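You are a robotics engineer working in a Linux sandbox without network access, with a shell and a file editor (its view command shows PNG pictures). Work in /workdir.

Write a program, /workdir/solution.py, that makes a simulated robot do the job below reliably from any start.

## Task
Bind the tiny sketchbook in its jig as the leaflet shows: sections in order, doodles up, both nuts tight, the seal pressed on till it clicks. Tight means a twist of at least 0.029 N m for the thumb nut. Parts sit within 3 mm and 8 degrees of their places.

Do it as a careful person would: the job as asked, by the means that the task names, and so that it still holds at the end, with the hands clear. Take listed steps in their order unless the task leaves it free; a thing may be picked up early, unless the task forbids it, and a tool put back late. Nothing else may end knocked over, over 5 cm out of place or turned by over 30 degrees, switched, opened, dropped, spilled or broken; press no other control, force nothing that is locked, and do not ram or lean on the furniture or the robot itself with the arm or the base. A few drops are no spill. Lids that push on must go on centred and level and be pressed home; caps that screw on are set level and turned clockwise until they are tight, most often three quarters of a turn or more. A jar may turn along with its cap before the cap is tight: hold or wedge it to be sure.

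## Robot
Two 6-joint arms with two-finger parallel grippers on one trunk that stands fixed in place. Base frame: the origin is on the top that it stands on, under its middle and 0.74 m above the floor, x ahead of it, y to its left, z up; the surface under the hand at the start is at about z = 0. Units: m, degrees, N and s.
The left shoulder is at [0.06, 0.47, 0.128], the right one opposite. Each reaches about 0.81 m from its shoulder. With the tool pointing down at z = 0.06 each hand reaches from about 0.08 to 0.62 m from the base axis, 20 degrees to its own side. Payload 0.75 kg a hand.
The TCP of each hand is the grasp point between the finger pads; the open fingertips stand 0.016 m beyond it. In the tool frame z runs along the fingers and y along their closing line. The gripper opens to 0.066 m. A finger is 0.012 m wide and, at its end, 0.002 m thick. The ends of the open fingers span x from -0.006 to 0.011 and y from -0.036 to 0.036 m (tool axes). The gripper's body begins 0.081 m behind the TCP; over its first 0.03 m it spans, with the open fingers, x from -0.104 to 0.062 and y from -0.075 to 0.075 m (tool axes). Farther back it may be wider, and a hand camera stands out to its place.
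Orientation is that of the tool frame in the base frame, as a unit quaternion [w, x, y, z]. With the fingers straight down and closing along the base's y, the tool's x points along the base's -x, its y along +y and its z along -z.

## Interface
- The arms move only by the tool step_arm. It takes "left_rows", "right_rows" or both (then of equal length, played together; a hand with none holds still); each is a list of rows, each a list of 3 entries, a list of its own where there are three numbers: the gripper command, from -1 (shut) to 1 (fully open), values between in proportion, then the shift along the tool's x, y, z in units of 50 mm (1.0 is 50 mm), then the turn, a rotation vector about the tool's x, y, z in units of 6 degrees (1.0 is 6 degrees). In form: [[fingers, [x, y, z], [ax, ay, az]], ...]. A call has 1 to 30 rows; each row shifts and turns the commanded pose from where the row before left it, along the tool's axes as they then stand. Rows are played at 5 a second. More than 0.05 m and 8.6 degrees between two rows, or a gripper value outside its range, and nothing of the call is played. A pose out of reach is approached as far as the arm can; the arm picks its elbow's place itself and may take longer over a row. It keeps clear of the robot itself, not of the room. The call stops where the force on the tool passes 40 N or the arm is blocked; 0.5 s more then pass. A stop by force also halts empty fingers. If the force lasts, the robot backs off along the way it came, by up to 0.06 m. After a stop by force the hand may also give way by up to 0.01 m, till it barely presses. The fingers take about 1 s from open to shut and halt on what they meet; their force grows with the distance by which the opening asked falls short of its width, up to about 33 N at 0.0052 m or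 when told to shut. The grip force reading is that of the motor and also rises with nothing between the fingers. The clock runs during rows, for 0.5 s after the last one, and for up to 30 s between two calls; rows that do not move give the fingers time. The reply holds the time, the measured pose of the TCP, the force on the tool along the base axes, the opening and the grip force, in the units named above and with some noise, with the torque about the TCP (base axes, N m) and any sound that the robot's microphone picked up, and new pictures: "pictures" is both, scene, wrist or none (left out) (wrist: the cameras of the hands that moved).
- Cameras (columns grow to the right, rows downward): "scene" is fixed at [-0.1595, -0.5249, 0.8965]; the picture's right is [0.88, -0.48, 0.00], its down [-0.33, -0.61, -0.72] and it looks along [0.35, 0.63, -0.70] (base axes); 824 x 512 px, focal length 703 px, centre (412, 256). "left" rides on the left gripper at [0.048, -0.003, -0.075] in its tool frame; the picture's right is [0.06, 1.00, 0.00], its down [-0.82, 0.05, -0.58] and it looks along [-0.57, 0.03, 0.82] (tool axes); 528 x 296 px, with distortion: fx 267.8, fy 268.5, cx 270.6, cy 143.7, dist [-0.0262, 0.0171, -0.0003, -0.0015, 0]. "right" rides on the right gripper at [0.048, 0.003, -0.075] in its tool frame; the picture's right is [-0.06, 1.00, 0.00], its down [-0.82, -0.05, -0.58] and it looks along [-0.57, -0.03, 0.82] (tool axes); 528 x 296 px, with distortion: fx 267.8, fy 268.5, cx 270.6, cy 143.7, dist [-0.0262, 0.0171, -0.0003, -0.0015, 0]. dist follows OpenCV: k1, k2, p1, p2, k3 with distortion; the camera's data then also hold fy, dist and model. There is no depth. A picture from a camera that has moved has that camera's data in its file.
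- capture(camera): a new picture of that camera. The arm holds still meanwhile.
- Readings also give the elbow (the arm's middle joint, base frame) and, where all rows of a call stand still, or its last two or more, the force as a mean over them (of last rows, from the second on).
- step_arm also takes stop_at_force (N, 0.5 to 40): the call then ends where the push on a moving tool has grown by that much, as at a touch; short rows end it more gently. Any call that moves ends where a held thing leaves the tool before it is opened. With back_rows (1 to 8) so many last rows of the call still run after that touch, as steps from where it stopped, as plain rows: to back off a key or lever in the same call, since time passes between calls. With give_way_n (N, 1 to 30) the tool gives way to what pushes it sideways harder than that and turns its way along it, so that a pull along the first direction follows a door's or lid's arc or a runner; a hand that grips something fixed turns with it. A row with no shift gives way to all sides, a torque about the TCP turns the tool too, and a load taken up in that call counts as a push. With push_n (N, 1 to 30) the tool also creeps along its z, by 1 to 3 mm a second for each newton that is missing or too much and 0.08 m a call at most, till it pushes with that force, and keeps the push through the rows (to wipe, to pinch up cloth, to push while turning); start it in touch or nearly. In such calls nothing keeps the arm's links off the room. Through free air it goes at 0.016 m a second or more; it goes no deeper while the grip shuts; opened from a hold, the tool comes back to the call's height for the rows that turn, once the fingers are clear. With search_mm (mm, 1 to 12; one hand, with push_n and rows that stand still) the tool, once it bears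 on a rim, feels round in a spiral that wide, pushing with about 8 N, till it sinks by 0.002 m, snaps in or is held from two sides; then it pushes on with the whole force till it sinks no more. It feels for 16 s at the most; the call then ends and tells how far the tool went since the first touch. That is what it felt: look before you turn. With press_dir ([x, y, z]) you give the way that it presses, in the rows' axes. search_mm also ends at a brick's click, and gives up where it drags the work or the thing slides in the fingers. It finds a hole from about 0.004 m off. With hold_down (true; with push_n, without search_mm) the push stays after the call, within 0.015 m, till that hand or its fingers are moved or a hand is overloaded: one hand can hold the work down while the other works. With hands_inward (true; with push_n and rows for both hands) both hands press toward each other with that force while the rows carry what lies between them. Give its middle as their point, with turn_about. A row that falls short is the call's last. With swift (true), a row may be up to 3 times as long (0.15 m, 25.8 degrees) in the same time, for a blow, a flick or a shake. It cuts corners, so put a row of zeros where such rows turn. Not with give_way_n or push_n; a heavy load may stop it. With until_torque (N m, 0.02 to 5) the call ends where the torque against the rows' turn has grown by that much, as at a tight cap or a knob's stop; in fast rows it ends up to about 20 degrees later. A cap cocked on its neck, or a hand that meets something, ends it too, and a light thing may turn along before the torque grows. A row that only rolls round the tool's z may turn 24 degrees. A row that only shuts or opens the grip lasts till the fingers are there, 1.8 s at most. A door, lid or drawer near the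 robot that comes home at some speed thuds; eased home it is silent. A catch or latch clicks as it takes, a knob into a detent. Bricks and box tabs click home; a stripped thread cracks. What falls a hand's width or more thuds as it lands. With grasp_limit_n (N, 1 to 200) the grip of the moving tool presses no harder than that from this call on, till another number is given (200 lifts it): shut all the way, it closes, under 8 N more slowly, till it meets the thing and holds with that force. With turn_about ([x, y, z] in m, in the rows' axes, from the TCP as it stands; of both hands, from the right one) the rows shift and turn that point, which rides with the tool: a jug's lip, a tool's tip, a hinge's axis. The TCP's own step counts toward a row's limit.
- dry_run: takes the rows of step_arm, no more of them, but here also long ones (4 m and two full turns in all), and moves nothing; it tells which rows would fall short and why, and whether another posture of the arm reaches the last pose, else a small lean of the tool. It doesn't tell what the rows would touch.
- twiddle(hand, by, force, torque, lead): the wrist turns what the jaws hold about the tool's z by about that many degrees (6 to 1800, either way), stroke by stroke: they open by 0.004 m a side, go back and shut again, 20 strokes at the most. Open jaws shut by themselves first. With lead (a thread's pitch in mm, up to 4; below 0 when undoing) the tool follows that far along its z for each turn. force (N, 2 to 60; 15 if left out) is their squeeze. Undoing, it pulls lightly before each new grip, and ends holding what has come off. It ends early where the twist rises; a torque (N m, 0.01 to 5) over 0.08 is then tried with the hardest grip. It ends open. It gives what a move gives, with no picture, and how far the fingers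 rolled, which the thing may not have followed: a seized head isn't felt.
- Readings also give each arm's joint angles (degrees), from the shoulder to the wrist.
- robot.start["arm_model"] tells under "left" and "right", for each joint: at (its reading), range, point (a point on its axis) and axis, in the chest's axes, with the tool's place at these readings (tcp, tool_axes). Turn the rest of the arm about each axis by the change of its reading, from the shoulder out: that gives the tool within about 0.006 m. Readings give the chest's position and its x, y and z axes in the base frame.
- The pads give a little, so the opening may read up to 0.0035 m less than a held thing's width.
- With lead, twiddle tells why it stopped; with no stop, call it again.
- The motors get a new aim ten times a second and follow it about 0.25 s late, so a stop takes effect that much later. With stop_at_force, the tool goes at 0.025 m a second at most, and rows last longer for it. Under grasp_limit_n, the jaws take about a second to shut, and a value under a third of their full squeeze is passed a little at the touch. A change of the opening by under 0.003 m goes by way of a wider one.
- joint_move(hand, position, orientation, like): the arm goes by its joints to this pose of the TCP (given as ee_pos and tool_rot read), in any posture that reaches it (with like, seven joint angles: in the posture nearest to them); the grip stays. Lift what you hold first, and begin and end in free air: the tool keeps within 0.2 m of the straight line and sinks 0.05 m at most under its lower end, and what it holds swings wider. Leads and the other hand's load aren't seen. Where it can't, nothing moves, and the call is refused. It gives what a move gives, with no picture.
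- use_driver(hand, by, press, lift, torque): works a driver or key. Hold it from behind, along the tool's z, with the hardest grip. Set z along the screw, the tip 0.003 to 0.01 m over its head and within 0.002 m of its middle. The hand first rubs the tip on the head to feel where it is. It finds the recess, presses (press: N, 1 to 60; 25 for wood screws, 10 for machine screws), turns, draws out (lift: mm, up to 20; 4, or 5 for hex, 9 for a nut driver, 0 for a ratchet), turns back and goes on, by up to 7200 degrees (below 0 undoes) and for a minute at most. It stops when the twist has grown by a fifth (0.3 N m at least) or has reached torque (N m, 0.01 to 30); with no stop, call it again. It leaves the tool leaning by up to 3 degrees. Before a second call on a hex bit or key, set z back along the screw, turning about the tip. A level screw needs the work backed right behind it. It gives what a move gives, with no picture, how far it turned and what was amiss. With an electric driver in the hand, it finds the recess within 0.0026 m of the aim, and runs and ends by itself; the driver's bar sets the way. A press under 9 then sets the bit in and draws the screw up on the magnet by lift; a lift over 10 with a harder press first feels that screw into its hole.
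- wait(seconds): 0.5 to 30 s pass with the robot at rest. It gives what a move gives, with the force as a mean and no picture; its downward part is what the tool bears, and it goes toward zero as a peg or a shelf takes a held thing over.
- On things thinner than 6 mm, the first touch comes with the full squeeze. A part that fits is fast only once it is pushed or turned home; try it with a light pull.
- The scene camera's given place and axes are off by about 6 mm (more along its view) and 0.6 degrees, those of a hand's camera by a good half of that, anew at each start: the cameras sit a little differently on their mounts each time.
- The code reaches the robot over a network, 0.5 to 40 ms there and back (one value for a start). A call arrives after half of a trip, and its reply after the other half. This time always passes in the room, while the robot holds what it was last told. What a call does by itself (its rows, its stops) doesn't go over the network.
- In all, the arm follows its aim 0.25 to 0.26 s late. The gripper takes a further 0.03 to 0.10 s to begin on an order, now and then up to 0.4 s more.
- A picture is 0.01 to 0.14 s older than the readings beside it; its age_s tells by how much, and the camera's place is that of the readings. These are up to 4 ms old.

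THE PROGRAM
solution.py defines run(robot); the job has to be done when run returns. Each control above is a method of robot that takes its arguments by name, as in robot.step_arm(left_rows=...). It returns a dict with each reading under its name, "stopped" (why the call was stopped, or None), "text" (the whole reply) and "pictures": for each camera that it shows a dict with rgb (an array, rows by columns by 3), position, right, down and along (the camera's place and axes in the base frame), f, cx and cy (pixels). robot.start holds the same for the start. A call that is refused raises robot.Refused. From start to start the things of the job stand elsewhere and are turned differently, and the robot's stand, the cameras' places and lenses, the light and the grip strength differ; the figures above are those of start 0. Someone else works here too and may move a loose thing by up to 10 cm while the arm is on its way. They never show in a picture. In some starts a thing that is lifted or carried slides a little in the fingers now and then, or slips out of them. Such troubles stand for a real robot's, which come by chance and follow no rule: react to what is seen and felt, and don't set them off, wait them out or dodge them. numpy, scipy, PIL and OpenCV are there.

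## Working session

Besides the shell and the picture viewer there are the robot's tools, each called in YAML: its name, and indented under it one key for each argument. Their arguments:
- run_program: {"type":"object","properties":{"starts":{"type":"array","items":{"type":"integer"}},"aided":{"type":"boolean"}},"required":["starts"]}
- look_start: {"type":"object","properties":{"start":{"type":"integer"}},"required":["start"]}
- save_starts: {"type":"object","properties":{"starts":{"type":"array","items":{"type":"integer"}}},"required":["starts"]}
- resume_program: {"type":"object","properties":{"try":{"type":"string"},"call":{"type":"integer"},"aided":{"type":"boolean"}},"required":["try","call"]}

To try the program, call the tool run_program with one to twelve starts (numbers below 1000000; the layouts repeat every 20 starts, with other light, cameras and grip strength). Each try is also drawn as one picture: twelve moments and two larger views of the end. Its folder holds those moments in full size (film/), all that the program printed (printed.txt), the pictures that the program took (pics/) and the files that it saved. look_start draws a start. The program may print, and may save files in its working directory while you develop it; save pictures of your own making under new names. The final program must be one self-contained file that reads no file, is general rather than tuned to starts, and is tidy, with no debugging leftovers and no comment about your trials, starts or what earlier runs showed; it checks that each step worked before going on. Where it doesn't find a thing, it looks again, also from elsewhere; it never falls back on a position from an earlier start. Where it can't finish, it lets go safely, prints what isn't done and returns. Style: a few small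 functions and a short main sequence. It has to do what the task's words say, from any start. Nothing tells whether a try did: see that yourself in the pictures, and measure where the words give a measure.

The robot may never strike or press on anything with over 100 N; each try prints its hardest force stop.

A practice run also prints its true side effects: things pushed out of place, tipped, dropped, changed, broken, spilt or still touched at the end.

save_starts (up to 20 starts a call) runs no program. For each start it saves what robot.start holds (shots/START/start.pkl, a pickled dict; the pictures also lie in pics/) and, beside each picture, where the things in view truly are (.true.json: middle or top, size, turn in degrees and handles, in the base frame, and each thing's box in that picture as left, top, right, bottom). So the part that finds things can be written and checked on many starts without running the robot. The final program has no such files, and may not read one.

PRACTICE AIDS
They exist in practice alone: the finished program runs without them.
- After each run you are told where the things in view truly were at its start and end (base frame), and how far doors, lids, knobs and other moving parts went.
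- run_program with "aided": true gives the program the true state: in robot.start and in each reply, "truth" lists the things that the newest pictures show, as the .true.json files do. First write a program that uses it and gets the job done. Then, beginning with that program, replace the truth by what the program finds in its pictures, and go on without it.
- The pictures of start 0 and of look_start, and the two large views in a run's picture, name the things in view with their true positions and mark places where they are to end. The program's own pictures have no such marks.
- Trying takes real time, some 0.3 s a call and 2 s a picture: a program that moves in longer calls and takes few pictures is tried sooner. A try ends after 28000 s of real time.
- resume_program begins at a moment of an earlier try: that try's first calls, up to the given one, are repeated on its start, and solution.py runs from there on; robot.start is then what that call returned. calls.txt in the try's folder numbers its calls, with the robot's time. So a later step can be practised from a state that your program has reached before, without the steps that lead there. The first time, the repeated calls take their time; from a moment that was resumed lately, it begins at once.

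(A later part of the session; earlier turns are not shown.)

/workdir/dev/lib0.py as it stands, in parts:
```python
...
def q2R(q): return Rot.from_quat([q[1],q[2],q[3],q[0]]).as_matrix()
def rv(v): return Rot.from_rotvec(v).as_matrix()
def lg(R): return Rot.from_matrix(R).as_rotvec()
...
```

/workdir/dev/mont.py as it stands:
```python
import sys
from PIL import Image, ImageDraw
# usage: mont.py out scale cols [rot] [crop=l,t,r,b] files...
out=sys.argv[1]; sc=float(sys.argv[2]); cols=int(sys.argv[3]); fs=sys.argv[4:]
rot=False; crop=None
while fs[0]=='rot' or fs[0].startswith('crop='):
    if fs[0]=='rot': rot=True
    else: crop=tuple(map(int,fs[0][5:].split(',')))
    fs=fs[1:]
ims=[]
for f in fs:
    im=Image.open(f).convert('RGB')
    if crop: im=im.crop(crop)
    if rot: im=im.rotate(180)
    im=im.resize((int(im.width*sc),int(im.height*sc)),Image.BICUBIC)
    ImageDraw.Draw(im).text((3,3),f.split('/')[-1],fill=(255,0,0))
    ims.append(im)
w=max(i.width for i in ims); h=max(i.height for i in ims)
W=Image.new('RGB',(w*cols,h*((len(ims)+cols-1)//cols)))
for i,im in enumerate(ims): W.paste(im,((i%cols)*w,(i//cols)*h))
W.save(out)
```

```bash
cd /workdir/dev; cat > kin.py <<'E'
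import numpy as np,pickle
from lib0 import *
IDX=[0,1,3,4,5,6]
class Kin:
    def __init__(s,start,h):
        m=start['arm_model'][h]; c=np.array(start['chest position'])
        s.q0=np.radians(m['at'])[IDX]; s.pt=np.array(m['point'])[IDX]+c; s.ax=np.array(m['axis'])[IDX]
        s.ax/=np.linalg.norm(s.ax,axis=1)[:,None]
        s.p0=np.array(m['tcp'])+c; s.R0=Rot.from_matrix(np.array(m['tool_axes']).T).as_matrix()
    def fk(s,q):
        R=np.eye(3); t=np.zeros(3); A=[];P=[]
        for i in range(6):
            A.append(R@s.ax[i]); P.append(R@s.pt[i]+t)
            Ri=rv(s.ax[i]*(q[i]-s.q0[i])); t=t+R@(s.pt[i]-Ri@s.pt[i]); R=R@Ri
        p=R@s.p0+t; A=np.array(A)
        return p,R@s.R0,np.vstack([np.cross(A,p-np.array(P)).T,A.T])
    def ik(s,p,R,q):
        q=np.array(q,float)
        for _ in range(20):
            pp,RR,J=s.fk(q); e=np.r_[p-pp,lg(R@RR.T)]
            q+=np.linalg.solve(J.T@J+1e-8*np.eye(6),J.T@e)
            if np.abs(e).max()<1e-7: break
        return q
if __name__=='__main__':
    st=pickle.load(open('../shots/0/start.pkl','rb'))
    for run in ['003_start0','004_start0']:
      log=pickle.load(open(f'../runs/{run}/log.pkl','rb'))
      for l in log[:(100 if run[2]=='3' else 30)]:
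        h=l['h'];K=Kin(st,h); r=l['r']; q=np.radians(r[h+'_joint angles'])[IDX]
        p,R,_=K.fk(q); pr=np.array(r[h+'_ee_pos']); Rr=q2R(r[h+'_tool_rot'])
        qi=K.ik(pr,Rr,q); qc=K.ik(l['cp'],l['cR'],q)
        print(l['tag'],'fkerr',np.round((p-pr)*1e3,1),'qi-q',np.round(np.degrees(qi-q),2),'qc-q',np.round(np.degrees(qc-qi),2))
E
python3 kin.py; cd ../runs/004_start0/pics;  python3 /workdir/dev/mont.py /workdir/tmp/a.png 2 3 crop=130,0,400,220 086_left.png 087_left.png 088_left.png 089_left.png 090_left.png 093_left.png 094_left.png 096_left.png 098_left.png
```

```text
zero fkerr [ 0.1 -0.3  0. ] qi-q [-0.01  0.01 -0.01 -0.06  0.03  0.01] qc-q [-0.07  0.   -0.    0.11  0.01 -0.05]
zero fkerr [ 0.1 -0.3  0. ] qi-q [-0.01  0.01 -0.01 -0.06  0.03  0.01] qc-q [-0.07  0.   -0.    0.11  0.01 -0.05]
zero fkerr [ 0.2 -0.3 -0.1] qi-q [-0.01 -0.   -0.01 -0.06  0.05  0.01] qc-q [-0.07  0.02  0.    0.11 -0.02 -0.05]
leaf fkerr [0.4 0.  0.4] qi-q [0.   0.01 0.03 0.07 0.06 0.04] qc-q [-0.04  0.32  0.18  0.03 -0.32 -0.2 ]
leaf fkerr [-0.1 -0.  -0. ] qi-q [ 0.02  0.06 -0.08 -0.06  0.11  0.  ] qc-q [-0.49  0.28 -0.68  0.27 -0.46 -0.3 ]
leaf fkerr [ 0.3  0.  -0. ] qi-q [ 0.01 -0.   -0.01  0.05  0.05  0.08] qc-q [-0.04 -0.03 -0.79  0.23  0.14  0.05]
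leaf fkerr [ 0.1  0.1 -0.2] qi-q [ 0.02 -0.03  0.02 -0.02 -0.03  0.05] qc-q [ 0.12 -1.06  0.42  0.27 -0.42 -0.11]
leaf fkerr [ 0.4  0.1 -0.4] qi-q [ 0.01 -0.1   0.03  0.1  -0.01 -0.07] qc-q [-0.15 -1.21  0.36  0.6  -0.35 -0.48]
leaf fkerr [-0.1  0.2 -0.2] qi-q [ 0.04  0.   -0.04 -0.05  0.02  0.03] qc-q [-0.17 -0.87  0.52  0.57 -0.46 -0.43]
jig fkerr [ 0.2  0.1 -0.2] qi-q [ 0.02 -0.02 -0.01  0.04  0.02 -0.12] qc-q [-0.12  0.02 -0.57  0.99  0.18 -0.14]
jig fkerr [ 0.3 -0.   0.3] qi-q [ 0.02 -0.01  0.07  0.03 -0.05 -0.1 ] qc-q [-0.1   0.14  0.22  0.64 -0.05 -0.52]
jig fkerr [ 0.   0.3 -0.5] qi-q [ 0.09 -0.05 -0.03 -0.12  0.    0.19] qc-q [-0.17  0.14  0.43  0.79 -0.26 -0.7 ]
jig fkerr [-0.3 -0.2  0.4] qi-q [-0.06  0.04  0.02 -0.01 -0.07 -0.01] qc-q [-0.04 -0.14  0.26  0.74  0.02 -0.16]
jig fkerr [-0.4  0.1 -0.3] qi-q [-0.03 -0.03 -0.02 -0.02 -0.06 -0.11] qc-q [ 0.01 -0.19  0.23  0.65 -0.05  0.03]
jig fkerr [0.2 0.3 0.4] qi-q [ 0.08  0.08 -0.03 -0.05 -0.   -0.03] qc-q [-0.18 -1.36 -0.4   0.78 -0.06 -0.83]
back fkerr [-0.  -0.3 -0.1] qi-q [-0.01 -0.02  0.01 -0.04  0.06  0.08] qc-q [-0.16 -1.25  0.43  0.78 -0.11 -0.71]
back fkerr [ 0.2 -0.3  0.1] qi-q [-0.02 -0.07  0.1   0.03 -0.06 -0.02] qc-q [-0.15  0.09  0.3   0.81 -0.45 -0.61]
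back fkerr [0.3 0.1 0. ] qi-q [ 0.03 -0.04  0.05  0.07 -0.07  0.04] qc-q [-0.06 -0.24  0.06  1.11 -0.02 -1.11]
back fkerr [0.  0.  0.1] qi-q [ 0.03  0.01  0.02 -0.04 -0.03  0.15] qc-q [-0.17 -0.99 -0.87  1.22  0.5  -1.02]
page fkerr [0.1 0.2 0.1] qi-q [ 0.01  0.    0.02  0.03 -0.02 -0.01] qc-q [-0.4   0.2  -0.57  0.53  0.29 -0.51]
page fkerr [-0.1 -0.2  0.1] qi-q [-0.02  0.01 -0.   -0.05 -0.02  0.07] qc-q [-0.37  0.27  0.62  0.5  -0.46 -0.47]
page fkerr [ 0.3 -0.1  0.3] qi-q [ 0.    0.01  0.04 -0.02  0.03  0.08] qc-q [-0.39 -0.83 -0.57  0.48  0.32 -0.51]
r fkerr [0.1 0.1 0.2] qi-q [-0.04  0.05 -0.01  0.07  0.08  0.07] qc-q [ 0.07  0.26 -0.81  0.32  0.38 -0.39]
r fkerr [0.5 0.  0.3] qi-q [ 0.07  0.05 -0.02 -0.05  0.12  0.02] qc-q [-0.25  0.29 -0.99  0.73  0.3  -0.44]
r fkerr [-0.  -0.1 -0.5] qi-q [-0.02 -0.12  0.12  0.09 -0.14 -0.02] qc-q [ 0.15 -0.04 -0.68  0.69 -0.19  0.1 ]
r fkerr [ 0.   0.2 -0.3] qi-q [ 0.01 -0.06  0.06 -0.06  0.01 -0.03] qc-q [ 0.13 -0.29 -0.1   0.74 -0.08 -0.17]
r fkerr [0.5 0.  0.1] qi-q [ 0.05 -0.05  0.11 -0.04 -0.04  0.14] qc-q [ 0.08 -1.46  0.52  0.7  -0.34 -0.44]
r fkerr [0.1 0.3 0.3] qi-q [-0.04  0.    0.05  0.05  0.    0.06] qc-q [ 0.23 -1.35  0.55  0.61 -0.42 -0.  ]
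 fkerr [-0.1  0.1  0.2] qi-q [-0.03 -0.06  0.13  0.02 -0.18  0.08] qc-q [ 0.02 -1.24 -0.66  0.65  0.55 -0.23]
mv fkerr [ 0.6  0.2 -0. ] qi-q [-0.01  0.   -0.01  0.16  0.12 -0.09] qc-q [-0.16  0.26 -0.32  0.34 -0.01 -0.53]
mv fkerr [-0.  -0.4 -0.4] qi-q [ 0.02 -0.09  0.04 -0.12  0.02  0.2 ] qc-q [ 0.1   0.23 -0.62  0.69 -0.45 -0.62]
mv fkerr [-0.   0.1 -0.3] qi-q [ 0.04 -0.04 -0.01 -0.06 -0.01 -0.07] qc-q [ 0.08  0.15  0.55  0.63 -0.61 -0.35]
ax0 fkerr [-0.  -0.2  0.2] qi-q [ 0.    0.04 -0.   -0.06  0.03  0.03] qc-q [-0.11  0.1   0.13  0.63 -0.37 -0.38]
ax0 fkerr [ 0.2 -0.3 -0.1] qi-q [ 0.02 -0.08  0.1  -0.05 -0.03  0.05] qc-q [-0.15  0.26 -0.29  0.62 -0.22 -0.42]
ax0 fkerr [-0.2 -0.2 -0.1] qi-q [-0.02 -0.   -0.02 -0.04  0.04  0.03] qc-q [-0.24  0.21 -0.49  0.62 -0.2  -0.42]
ax0 fkerr [ 0.3 -0.5  0.3] qi-q [-0.   -0.01  0.07 -0.05  0.04  0.05] qc-q [-0.28  0.15 -0.5   0.62 -0.12 -0.46]
ax0 fkerr [ 0.2 -0.3  0.1] qi-q [ 0.01  0.01  0.   -0.05  0.09  0.04] qc-q [-0.11  0.07 -0.46  0.62 -0.08 -0.38]
ax0 fkerr [ 0.   0.1 -0.2] qi-q [ 0.03 -0.01 -0.03 -0.05  0.04  0.06] qc-q [-0.16  0.13 -0.45  0.62 -0.14 -0.42]
ax0 fkerr [ 0.3 -0.2 -0.1] qi-q [ 0.03 -0.06  0.07 -0.05 -0.    0.06] qc-q [ 0.06 -0.16 -0.12  0.62 -0.19 -0.2 ]
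ax0 fkerr [0.1 0.1 0. ] qi-q [ 0.04 -0.    0.   -0.05  0.    0.13] qc-q [ 0.18 -0.45  0.26  0.62 -0.28 -0.25]
ax0 fkerr [ 0.7 -0.2 -0.1] qi-q [ 0.08 -0.1   0.12 -0.05 -0.01  0.01] qc-q [ 0.16 -0.59  0.47  0.62 -0.35 -0.1 ]
ax0 fkerr [-0.2  0.1 -0.5] qi-q [ 0.01 -0.03 -0.06 -0.04  0.03 -0.07] qc-q [ 0.16 -0.89  0.67  0.61 -0.48 -0.1 ]
ax0 fkerr [-0.  -0.  -0.3] qi-q [ 0.01 -0.04 -0.01 -0.02  0.03 -0.07] qc-q [ 0.18 -1.12  0.54  0.59 -0.46 -0.07]
ax0 fkerr [-0.1 -0.2 -0. ] qi-q [-0.03 -0.01  0.01 -0.01 -0.   -0.01] qc-q [ 0.15 -1.28  0.53  0.59 -0.42 -0.11]
ax0 fkerr [ 0.2 -0.2  0.2] qi-q [-0.    0.03  0.   -0.01  0.07  0.08] qc-q [ 0.15 -1.25  0.55  0.58 -0.47 -0.26]
ax0 fkerr [ 0.3  0.1 -0.3] qi-q [ 0.05 -0.03 -0.01 -0.01  0.04  0.03] qc-q [ 0.33 -1.32  0.57  0.58 -0.43 -0.08]
ax0 fkerr [0.4 0.1 0.2] qi-q [ 0.06 -0.02  0.07 -0.01 -0.06 -0.04] qc-q [ 0.25 -1.16  0.5   0.58 -0.4  -0.08]
ax0 fkerr [ 0.4 -0.   0.2] qi-q [ 0.05 -0.03  0.08  0.01 -0.04  0.04] qc-q [ 0.2  -1.18  0.5   0.57 -0.5  -0.12]
ax0 fkerr [ 0.1 -0.1  0.2] qi-q [-0.01 -0.01  0.05  0.01 -0.03  0.01] qc-q [ 0.19 -1.33  0.63  0.56 -0.48 -0.06]
ax0 fkerr [ 0.  0. -0.] qi-q [-0.    0.   -0.01  0.01  0.01  0.01] qc-q [-0.05 -1.01  0.19  0.56 -0.35 -0.3 ]
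ax0 fkerr [ 0.2 -0.1 -0.1] qi-q [ 0.01 -0.03  0.03  0.01  0.02 -0.14] qc-q [-0.2  -0.75 -0.15  0.57 -0.28 -0.29]
ax0 fkerr [ 0.3  0.2 -0.2] qi-q [ 0.06 -0.01 -0.02 -0.    0.04 -0.03] qc-q [-0.08 -0.54 -0.41  0.57 -0.23 -0.33]
ax0 fkerr [ 0.2 -0.2 -0.1] qi-q [ 0.01  0.01 -0.02 -0.01  0.11 -0.07] qc-q [-0.06 -0.33 -0.52  0.58 -0.21 -0.31]
ax0 fkerr [ 0.3 -0.3  0.1] qi-q [-0.04 -0.04  0.07  0.09  0.01 -0.06] qc-q [-0.05 -0.05 -0.53  0.48 -0.13 -0.25]
ax1 fkerr [ 0.2  0.1 -0. ] qi-q [-0.01  0.01 -0.01  0.09  0.04 -0.04] qc-q [-0.18 -0.35 -0.1   0.48 -0.25 -0.38]
ax1 fkerr [ 0.2  0.1 -0.2] qi-q [-0.01 -0.02 -0.02  0.09  0.08 -0.04] qc-q [-0.19 -0.57  0.24  0.48 -0.37 -0.4 ]
ax1 fkerr [ 0.5 -0.  -0. ] qi-q [ 0.01 -0.04  0.06  0.09  0.02 -0.01] qc-q [-0.14 -0.79  0.49  0.48 -0.4  -0.34]
ax1 fkerr [ 0.5 -0.  -0.1] qi-q [ 0.01 -0.09  0.1   0.09 -0.05 -0.1 ] qc-q [-0.15 -1.    0.38  0.48 -0.31 -0.28]
ax1 fkerr [ 0.3 -0.3  0.4] qi-q [ 0.02  0.02  0.06 -0.03  0.02  0.05] qc-q [-0.18 -1.25  0.46  0.6  -0.37 -0.44]
```

View /workdir/tmp/a.png

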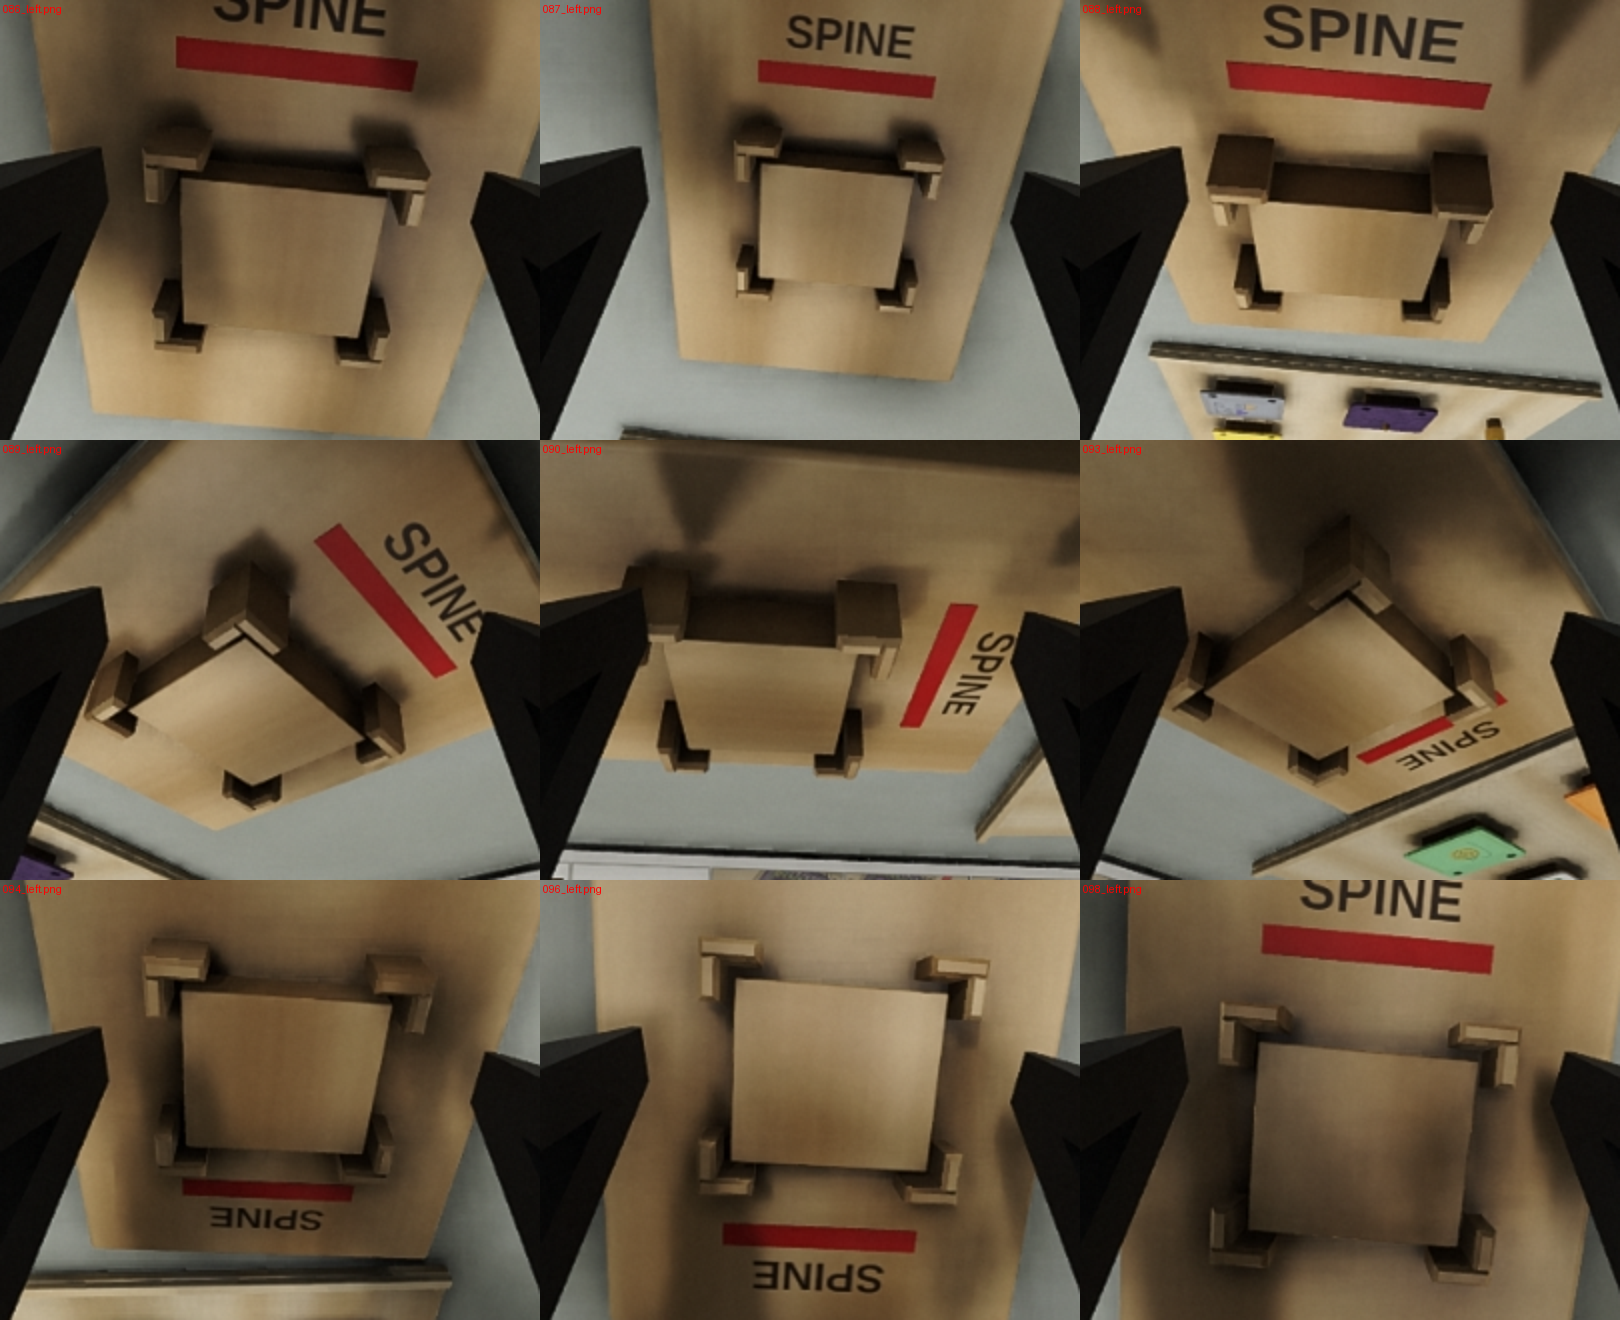

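```bash
cd /workdir/dev; cat > vis0.py <<'E'
import numpy as np, cv2, pickle
from lib0 import *
def pose(R=np.eye(3),t=(0,0,0)):
    T=np.eye(4); T[:3,:3]=R; T[:3,3]=t; return T
def inv(T): return pose(T[:3,:3].T,-T[:3,:3].T@T[:3,3])
def app(T,P): return np.asarray(P)@T[:3,:3].T+T[:3,3]
def step(x): return pose(rv(x[3:]),x[:3])
class View:
    def __init__(s,pic):
        s.rgb=pic['rgb']; s.img=s.rgb.astype(np.float32)
        s.T=pose(Rot.from_matrix(np.array([pic['right'],pic['down'],pic['along']]).T).as_matrix(),pic['position'])
        s.f=np.array([pic['f'],pic.get('fy',pic['f'])]); s.c=np.array([pic['cx'],pic['cy']])-0.5; s.k=np.array(pic.get('dist',np.zeros(5)))
    def px(s,P):
        x,y=P[...,0]/P[...,2],P[...,1]/P[...,2]; r=x*x+y*y; k1,k2,p1,p2,k3=s.k
        a=1+r*(k1+r*(k2+r*k3))
        return np.stack([x*a+2*p1*x*y+p2*(r+2*x*x),y*a+p1*(r+2*y*y)+2*p2*x*y],-1)*s.f+s.c
    def ray(s,uv):
        K=np.array([[s.f[0],0,s.c[0]],[0,s.f[1],s.c[1]],[0,0,1]])
        n=cv2.undistortPoints(np.asarray(uv,float).reshape(-1,1,2),K,s.k).reshape(-1,2)
        return np.c_[n,np.ones(len(n))]
    def at(s,uv,img=None):
        img=s.img if img is None else img
        return cv2.remap(img,uv[...,0].astype(np.float32),uv[...,1].astype(np.float32),cv2.INTER_CUBIC,borderMode=cv2.BORDER_REPLICATE)
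def views(run,tag=None):
    out=[]
    for l in pickle.load(open(f'/workdir/runs/{run}/log.pkl','rb')):
        p=l['r'].get('pictures',{}).get(l['h'])
        if p is not None and (tag is None or l['tag']==tag):
            v=View(p); v.l=l; r=l['r']; v.tool=pose(q2R(r[l['h']+'_tool_rot']),r[l['h']+'_ee_pos']); v.q=np.array(r[l['h']+'_joint angles'])[[0,1,3,4,5,6]]; out.append(v)
    return out
E
cat > ba1.py <<'E'
from vis0 import *
from scipy.optimize import least_squares
V=views('004_start0','jig')
# jig frame: x along base x, y along base y(+y = spine), origin on table under the middle
obs={0:((0,0),dict(r0=(177,37),r1=(417,61),r2=(412,92),r3=(176,67),p0=(182,179),p1=(386,196),p2=(359,339),p3=(184,323),b3=(93,412))),
1:((540,0),dict(r0=(759,60),r1=(936,77),r2=(932,98),r3=(758,81),p0=(761,165),p1=(912,177),p2=(894,289),p3=(760,278),b3=(682,358),b2=(950,380))),
2:((1080,0),dict(r0=(1227,61),r1=(1491,84),r2=(1484,110),r3=(1231,88),p3=(1264,289),p2=(1425,299),b3=(1193,323),b2=(1484,342))),
3:((0,440),dict(r0=(340,523),r1=(457,668),r2=(438,678),r3=(315,540),p0=(241,639),p1=(365,739),p3=(130,713),b2=(216,830))),
8:((540,880),dict(r2=(724,1223),r3=(916,1231),r0=(914,1253),r1=(723,1244),p2=(737,979),p3=(947,993),p0=(926,1171),p1=(733,1160))),
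10:((1080,880),dict(r0=(1263,924),r1=(1494,946),r2=(1491,974),r3=(1262,953),p0=(1259,1043),p1=(1477,1061),p2=(1456,1247),p3=(1249,1230)))}
def model(g):
    rw,ry0,ry1,pw,py0,py1,ph=g
    zb=0.02
    return dict(r0=(-rw,ry1,zb),r1=(rw,ry1,zb),r2=(rw,ry0,zb),r3=(-rw,ry0,zb),p0=(-pw,py1,zb+ph),p1=(pw,py1,zb+ph),p2=(pw,py0,zb+ph),p3=(-pw,py0,zb+ph),b2=(.055,-.07,zb),b3=(-.055,-.07,zb))
J=pose(t=(0.31,0.2,0)); keys=list(obs)
def res(x):
    m=model(x[:7]); out=[]
    for i,k in enumerate(keys):
        o,d=obs[k]; v=V[k]; T=inv(v.T@step(x[7+6*i:13+6*i]))@J
        for n,uv in d.items():
            out+=list(v.px(app(T,m[n]))-((np.array(uv)-o+0.5)/2-0.5+[130,0]))
        out+=list(x[7+6*i:13+6*i]*3)
    return np.array(out)
r=least_squares(res,np.r_[.025,.04,.046,.022,-.02,.02,.015,np.zeros(6*len(keys))],x_scale=0.01)
print(r.x[:7]*1e3, np.std(r.fun)); 
for i,k in enumerate(keys): print(k,V[k].q,r.x[7+6*i:10+6*i]*1e3,np.degrees(r.x[10+6*i:13+6*i]))
E
python3 ba1.py; cd ../runs/004_start0/pics;  python3 /workdir/dev/mont.py /workdir/tmp/a.png 6 2 crop=190,40,320,170 098_left.png 096_left.png 089_left.png 090_left.png
```

```text
[ 25.6583  39.7133  45.7668  22.6284 -20.3506  19.2396  11.8044] 0.3805539103140967
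0 [ 45.    7.3 112.2  -0.6  61.5 -44.7] [-0.736  -0.4875  3.6359] [ 0.7729 -0.4133 -2.0527]
1 [ 44.    2.4 110.1  -0.6  69.1 -45.8] [-1.2347 -1.6039  3.2113] [ 0.1169 -0.4717 -1.6738]
2 [ 30.4  -0.7 128.8  30.7  43.3 -81.3] [-0.5496 -0.8803  1.767 ] [-0.3651  0.372  -1.8077]
3 [ 47.7  -7.1 134.6  -2.1  32.9   4.1] [ 1.269  -2.1004  4.5599] [ 0.9083  0.8416 -1.7116]
8 [ 39.1   2.9 120.4  20.3  46.8 115.8] [-6.9378  4.906   6.0009] [ 0.5301  1.8896 -0.7904]
10 [ 54.5  23.1  94.5 -14.3  84.8 -31.2] [ 0.0902 -0.91    5.25  ] [ 0.7829 -1.0523 -1.7539]
```

View /workdir/tmp/a.png

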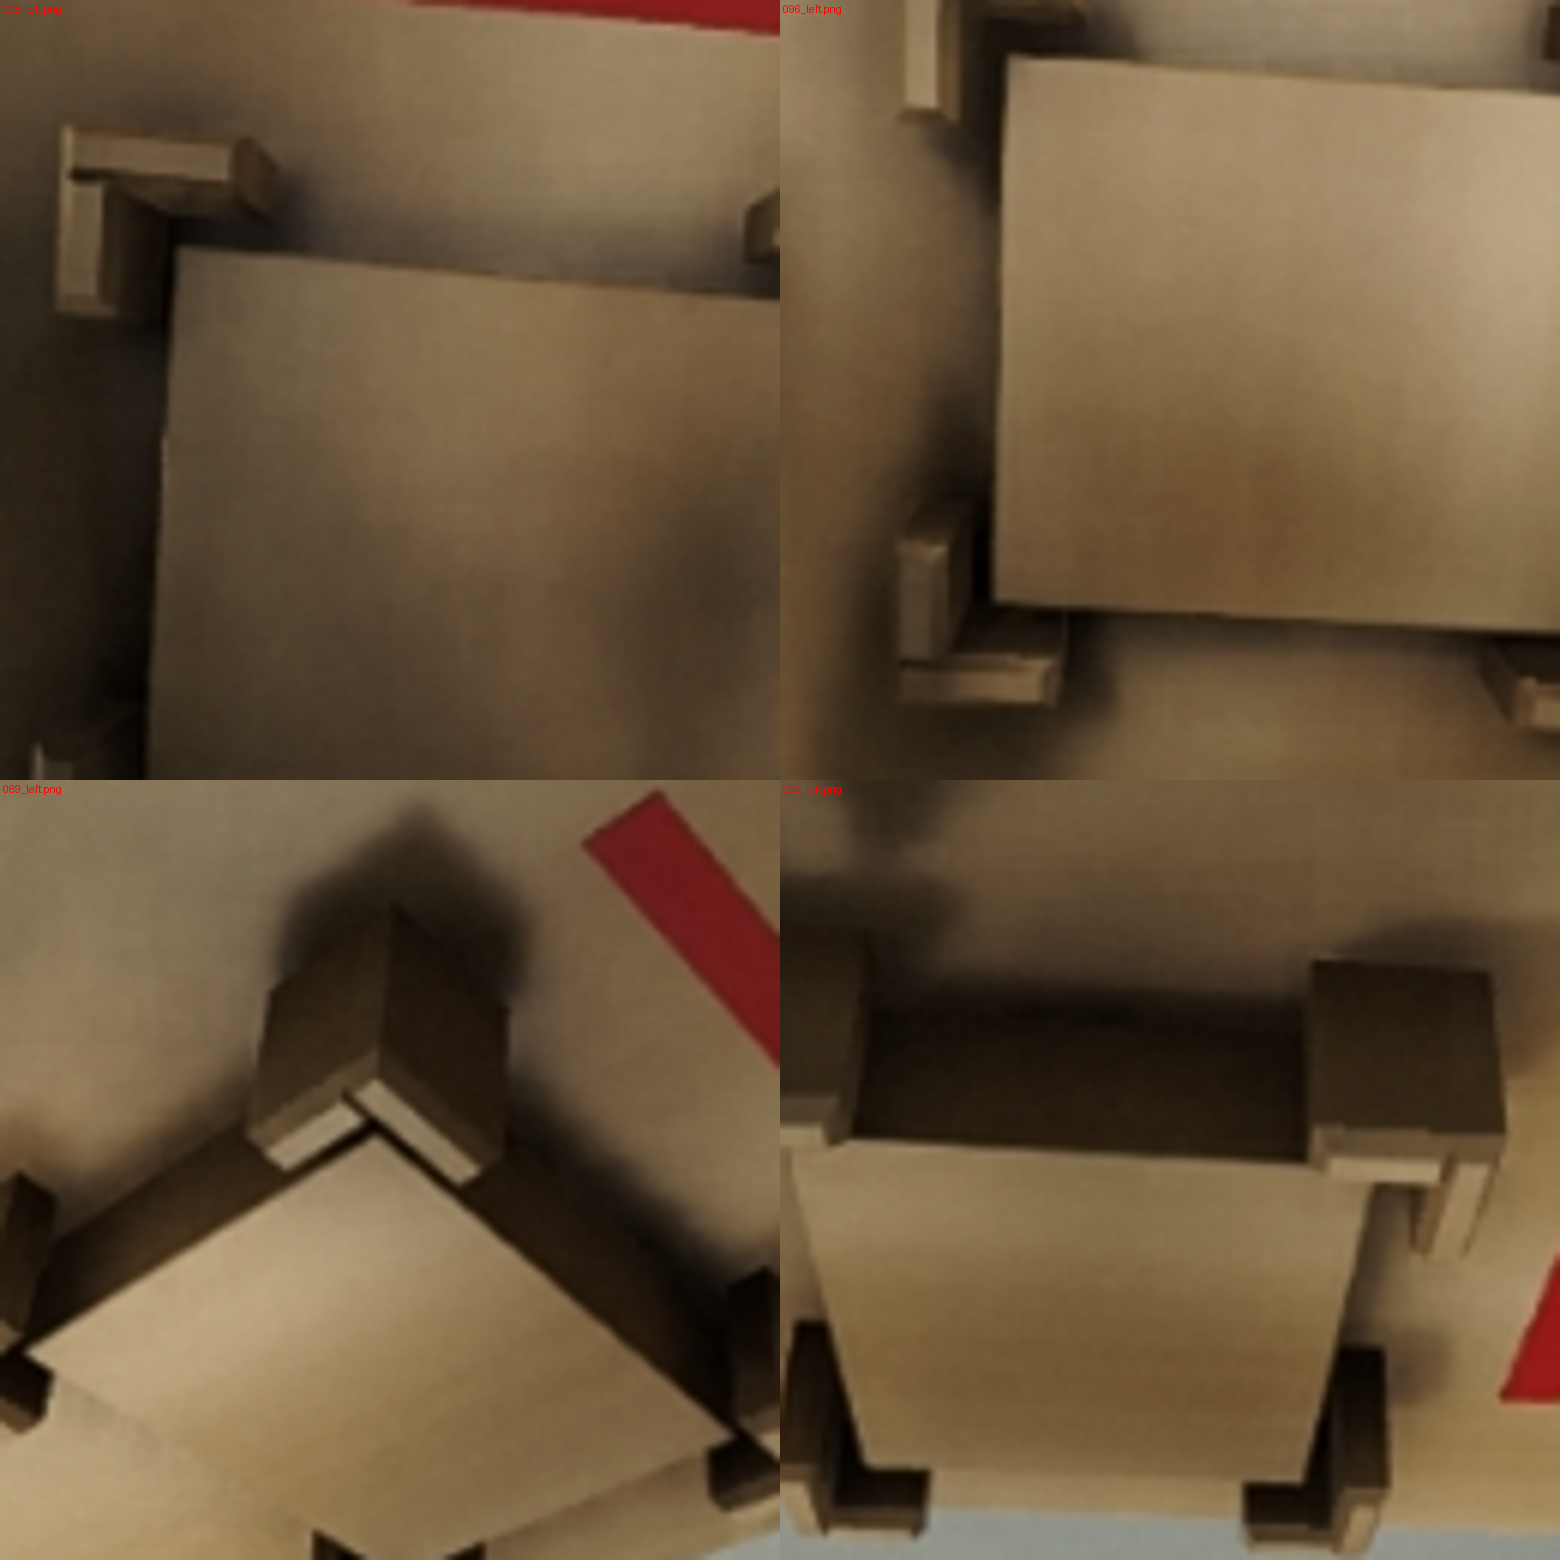

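```bash
cd /workdir/dev; cat >> vis0.py <<'E'
def seg(a,b,n,m=0.08):
    a,b=np.array(a,float),np.array(b,float); t=np.linspace(m,1-m,n)[:,None]
    return np.c_[a+(b-a)*t,np.tile((b-a)/np.linalg.norm(b-a),(n,1))]
def rect(x0,x1,y0,y1,z,nx,ny):
    return np.vstack([seg((x0,y0,z),(x1,y0,z),nx),seg((x1,y0,z),(x1,y1,z),ny),seg((x1,y1,z),(x0,y1,z),nx),seg((x0,y1,z),(x0,y0,z),ny)])
def search(v,T,E,reach,img=None,thr=2.0):
    P=app(T,E[:,:3]); uv=v.px(P); d=v.px(P+1e-4*E[:,3:6]@T[:3,:3].T)-uv; d/=np.linalg.norm(d,axis=1)[:,None]; n=d[:,::-1]*[1,-1]
    s=np.arange(-reach-1,reach+1.01,0.5)
    g=uv[:,None]+s[None,:,None]*n[:,None]
    prof=sum(v.at(g+k*d[:,None],img) for k in(-1,0,1))/3
    if prof.ndim==2: prof=prof[...,None]
    G=np.linalg.norm(prof[:,2:]-prof[:,:-2],axis=2); s=s[1:-1]
    i=np.argmax((G*np.exp(-0.5*(s/reach)**2))[:,1:-1],axis=1)+1; r=np.arange(len(i))
    a,b,c=G[r,i-1],G[r,i],G[r,i+1]
    off=s[i]+0.5*np.clip(0.5*(a-c)/np.minimum(a-2*b+c,-1e-6),-1,1)
    h,w=v.rgb.shape[:2]
    ok=(b>thr)&(b>=a)&(b>=c)&(P[:,2]>0.02)&(uv[:,0]>2)&(uv[:,0]<w-3)&(uv[:,1]>2)&(uv[:,1]<h-3)
    if hasattr(v,'mask'):
        ui=np.clip(np.round(uv).astype(int),0,[w-1,h-1]); ok&=~v.mask[ui[:,1],ui[:,0]]
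    return uv+off[:,None]*n,n,ok,b
def fingermask(v):
    m=(cv2.GaussianBlur(v.img.max(2),(0,0),1.5)<34).astype(np.uint8)
    n,l=cv2.connectedComponents(m); keep=np.unique(l[-1]); m=np.isin(l,keep[keep>0]).astype(np.uint8)
    return cv2.dilate(m,np.ones((9,9)))>0
def draw(v,items,sc=3,crop=None):
    im=cv2.resize(v.rgb,None,fx=sc,fy=sc,interpolation=cv2.INTER_CUBIC)
    for uv,col in items:
        for u in uv:
            if np.all(np.abs(u)<2000): cv2.circle(im,tuple(np.round(((u+0.5)*sc-0.5)*8).astype(int)),8,col,-1,cv2.LINE_AA,3)
    if crop: im=im[crop[1]*sc:crop[3]*sc,crop[0]*sc:crop[2]*sc]
    return im
def tile(ims,cols,name='/workdir/tmp/a.png'):
    h=max(i.shape[0] for i in ims); w=max(i.shape[1] for i in ims); W=np.zeros((h*((len(ims)+cols-1)//cols),w*cols,3),np.uint8)
    for k,i in enumerate(ims): W[(k//cols)*h:(k//cols)*h+i.shape[0],(k%cols)*w:(k%cols)*w+i.shape[1]]=i
    cv2.imwrite(name,W[...,::-1])
E
cat > ba2.py <<'E'
from vis0 import *
from scipy.optimize import least_squares
V=views('004_start0','jig')+views('003_start0','jig')
for v in V: v.mask=fingermask(v)
def model(g):
    rw,ry0,ry1,pw,pd,ph,by0,by1,rz=g; zb=0.02
    return np.vstack([rect(-rw,rw,ry0,ry1,zb+rz,20,3),rect(-pw,pw,-pd,pd,zb+ph,14,14),rect(-.055,.055,by0,by1,zb,25,25)])
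g=np.array([.0257,.040,.046,.0226,.020,.012,-.07,.07,0])
J=pose(t=(0.31,0.2,0))
Ts=[]
for v in V:
    x=np.r_[0,0,0.004,np.radians([0.5,0,-1.7])]
    if v.q[5]>100: x=np.r_[-.007,.005,.006,np.radians([0.5,1.9,-0.8])]
    T=inv(v.T@step(x))@J; E=model(g)
    for reach in (14,10,7,5,3,2):
        q,n,ok,b=search(v,T,E,reach)
        f=lambda x:np.r_[((v.px(app(T@step(x),E[ok,:3]))-q[ok])*n[ok]).sum(1),x*10]
        T=T@step(least_squares(f,np.zeros(6),loss='cauchy',f_scale=reach/4,x_scale=0.01).x)
    Ts.append(T)
for it in range(3):
    S=[search(v,T,model(g),2) for v,T in zip(V,Ts)]
    def f(x):
        E=model(x[:9]); o=[]
        for i,(v,T,(q,n,ok,b)) in enumerate(zip(V,Ts,S)):
            o.append(((v.px(app(T@step(x[9+6*i:15+6*i]),E[ok,:3]))-q[ok])*n[ok]).sum(1))
        return np.concatenate(o)
    r=least_squares(f,np.r_[g,np.zeros(6*len(V))],loss='cauchy',f_scale=0.3,x_scale=0.01,max_nfev=8)
    g=r.x[:9]; Ts=[T@step(r.x[9+6*i:15+6*i]) for i,T in enumerate(Ts)]
    print(g*1e3,np.median(abs(r.fun)))
ims=[]
for v,T,(q,n,ok,b) in zip(V,Ts,S):
    D=inv(v.T)@J@inv(T); tool=J@inv(T)@inv(v.T)@v.tool
    e=((v.px(app(T,model(g)[ok,:3]))-q[ok])*n[ok]).sum(1)
    print(v.q,'cam',np.round(D[:3,3]*1e3,1),np.round(np.degrees(lg(D[:3,:3])),2),'tool(base)',np.round((tool-v.tool)[:3,3]*1e3,1),np.round(np.degrees(lg(tool[:3,:3]@v.tool[:3,:3].T)),2),ok.sum(),np.round(np.median(abs(e)),2))
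    ims.append(draw(v,[(v.px(app(T,model(g)[:,:3])),(0,255,0))],2,(130,0,400,200)))
tile(ims[:12],3)
pickle.dump(Ts,open('/workdir/tmp/Ts.pkl','wb'))
E
time python3 ba2.py
```

```text
[ 25.544   39.6963  45.9289  22.5893  19.7821  11.8692 -70.1465  70.0267  -0.1224] 0.15282654479877517
[ 25.3893  39.3896  45.6108  22.4605  19.5989  12.3748 -70.1118  70.0708   0.4646] 0.12308732981434864
[ 25.3473  39.3261  45.529   22.426   19.565   12.5096 -70.1211  70.1044   0.6502] 0.10921148283145224
[ 45.    7.3 112.2  -0.6  61.5 -44.7] cam [-0.6 -2.3  4.8] [-0.03 -0.4  -2.06] tool(base) [-1.4 -0.9 -5.3] [-0.11  1.48  1.48] 150 0.12
[ 44.    2.4 110.1  -0.6  69.1 -45.8] cam [-0.9 -2.8  5.2] [-0.21 -0.48 -1.9 ] tool(base) [-1.7 -1.  -5.6] [-0.29  1.44  1.32] 169 0.09
[ 30.4  -0.7 128.8  30.7  43.3 -81.3] cam [-4.  11.5  3.5] [ 5.35  2.06 -1.4 ] tool(base) [-0.9 -4.1  1.4] [5.38 0.39 2.4 ] 115 0.21
[ 47.7  -7.1 134.6  -2.1  32.9   4.1] cam [ 1.2 -0.8  5.3] [ 1.23  1.05 -1.87] tool(base) [ 3.7  0.1 -5.2] [0.15 1.55 1.92] 145 0.06
[ 64.9   0.5 128.4 -33.1  45.6  87. ] cam [11.7 -0.5 12.7] [ 0.75 -3.95 -2.02] tool(base) [ 9.8  5.9 -7.6] [-3.74  0.52 -2.44] 105 0.48
[ 51.    2.7 112.3  -0.8  65.1  50.9] cam [0.7 3.1 7.7] [ 1.63  0.91 -0.93] tool(base) [ 4.8  2.4 -5.8] [0.11 1.63 1.3 ] 156 0.1
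[ 63.5  13.9 107.  -20.6  67.6 117.9] cam [ 5.1  2.4 17.5] [ 1.16 -1.36 -2.38] tool(base) [ 7.7 12.8 -9.3] [-2.69 -1.27  0.21] 124 0.37
[ 49.5  11.4 105.2  -1.1  65.  139.7] cam [-6.3  4.1  9.7] [ 0.14  2.23 -0.02] tool(base) [ 2.4  9.  -5.4] [-0.24  1.76  1.36] 147 0.11
[ 39.1   2.9 120.4  20.3  46.8 115.8] cam [-7.3  5.2  7.7] [ 0.55  2.2  -0.71] tool(base) [ 3.6  6.5 -6.1] [-0.6   1.88  1.32] 146 0.1
[38.8 20.1 96.4 15.2 83.7 35. ] cam [-0.1  6.2  5.3] [ 2.05 -0.11 -1.3 ] tool(base) [ 4.  -0.  -4.5] [-0.47  1.98  1.33] 150 0.1
[ 54.5  23.1  94.5 -14.3  84.8 -31.2] cam [ 0.1 -2.2  6.3] [ 0.36 -1.02 -1.74] tool(base) [-1.5  1.7 -6.6] [0.25 1.3  1.57] 144 0.14
[ 42.9   8.7 108.3  -1.1  63.9 -91.5] cam [-4.6 -4.   4.9] [-1.24  0.17 -1.68] tool(base) [-4.   2.2 -5.2] [-0.38  1.41  1.5 ] 151 0.09
[  45.     9.8  105.9   -0.7   64.5 -134.2] cam [-7.6 -2.5  6.5] [-1.6   1.16 -0.99] tool(base) [-4.1  5.6 -5.3] [-0.5   1.55  1.49] 141 0.12
[ 47.3   3.4 101.5  -1.   75.5  47.4] cam [0.  4.4 7. ] [ 1.95  0.89 -0.84] tool(base) [ 5.   1.7 -4.7] [0.13 1.94 1.23] 140 0.09
[ 47.3   6.3 106.8  -0.7  66.6 -42.2] cam [-0.5 -2.3  4.8] [ 0.   -0.41 -1.92] tool(base) [-1.1 -0.9 -5.3] [-0.1   1.43  1.34] 107 0.11
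[ 47.3   8.4 109.2  -0.7  62.2 -42.3] cam [-0.4 -2.6  4.5] [-0.02 -0.45 -1.98] tool(base) [-1.1 -0.5 -5.1] [-0.13  1.5   1.37] 101 0.09
[ 47.3   8.6 109.3  -0.7  62.   47.3] cam [0.3 3.6 7.9] [ 1.72  1.06 -1.1 ] tool(base) [ 5.2  2.2 -5.7] [0.12 1.72 1.52] 139 0.1
[ 47.2   8.7 109.4  -0.6  62.  137.2] cam [-6.7  4.3  9.5] [ 0.3  2.4 -0.1] tool(base) [ 2.6  8.7 -5.4] [-0.41  1.87  1.47] 142 0.11
real	0m5.652s
user	0m7.626s
sys	0m0.200s
```

View /workdir/tmp/a.png

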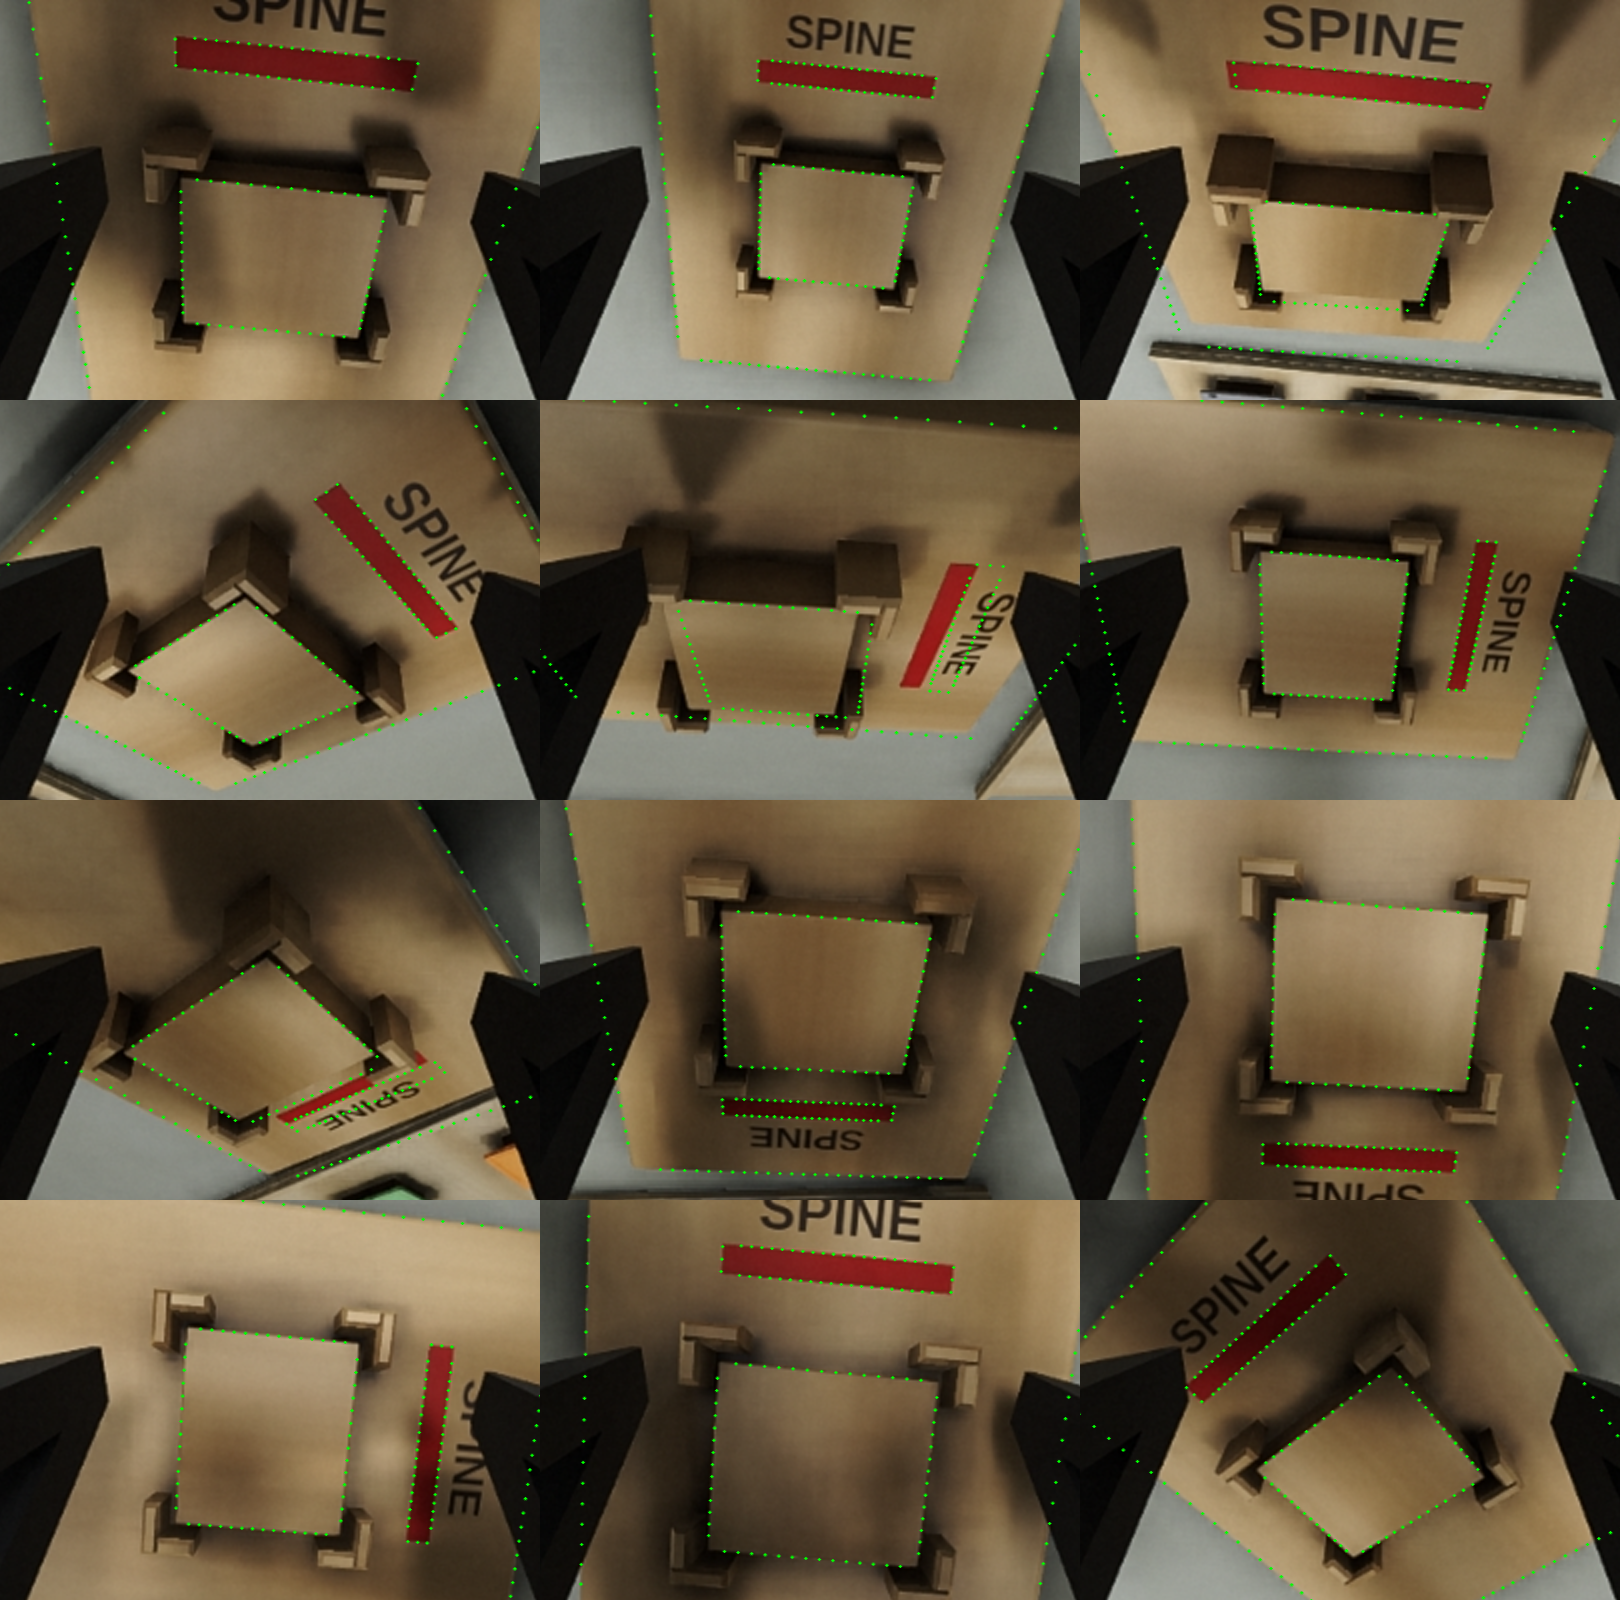

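```bash
cd /workdir/dev; python3 - <<'E'
from vis0 import *
V=views('004_start0','fing')
ims=[]
for i in (0,1,3,5):
    v=V[i]; print(v.l['r']['left_grip_width'])
    im=(255*(v.img/255)**0.5).astype(np.uint8)
    im=cv2.resize(im[70:296,130:400],None,fx=3,fy=3,interpolation=cv2.INTER_CUBIC); ims.append(im)
tile(ims,2)
print(inv(V[0].tool)@V[0].T)
E
```

```text
0.066
0.0499
0.0161
0.0
[[ 0.0599 -0.8162 -0.5747  0.0479]
 [ 0.9982  0.049   0.0345 -0.003 ]
 [ 0.0001 -0.5757  0.8177 -0.0741]
 [ 0.      0.      0.      1.    ]]
```

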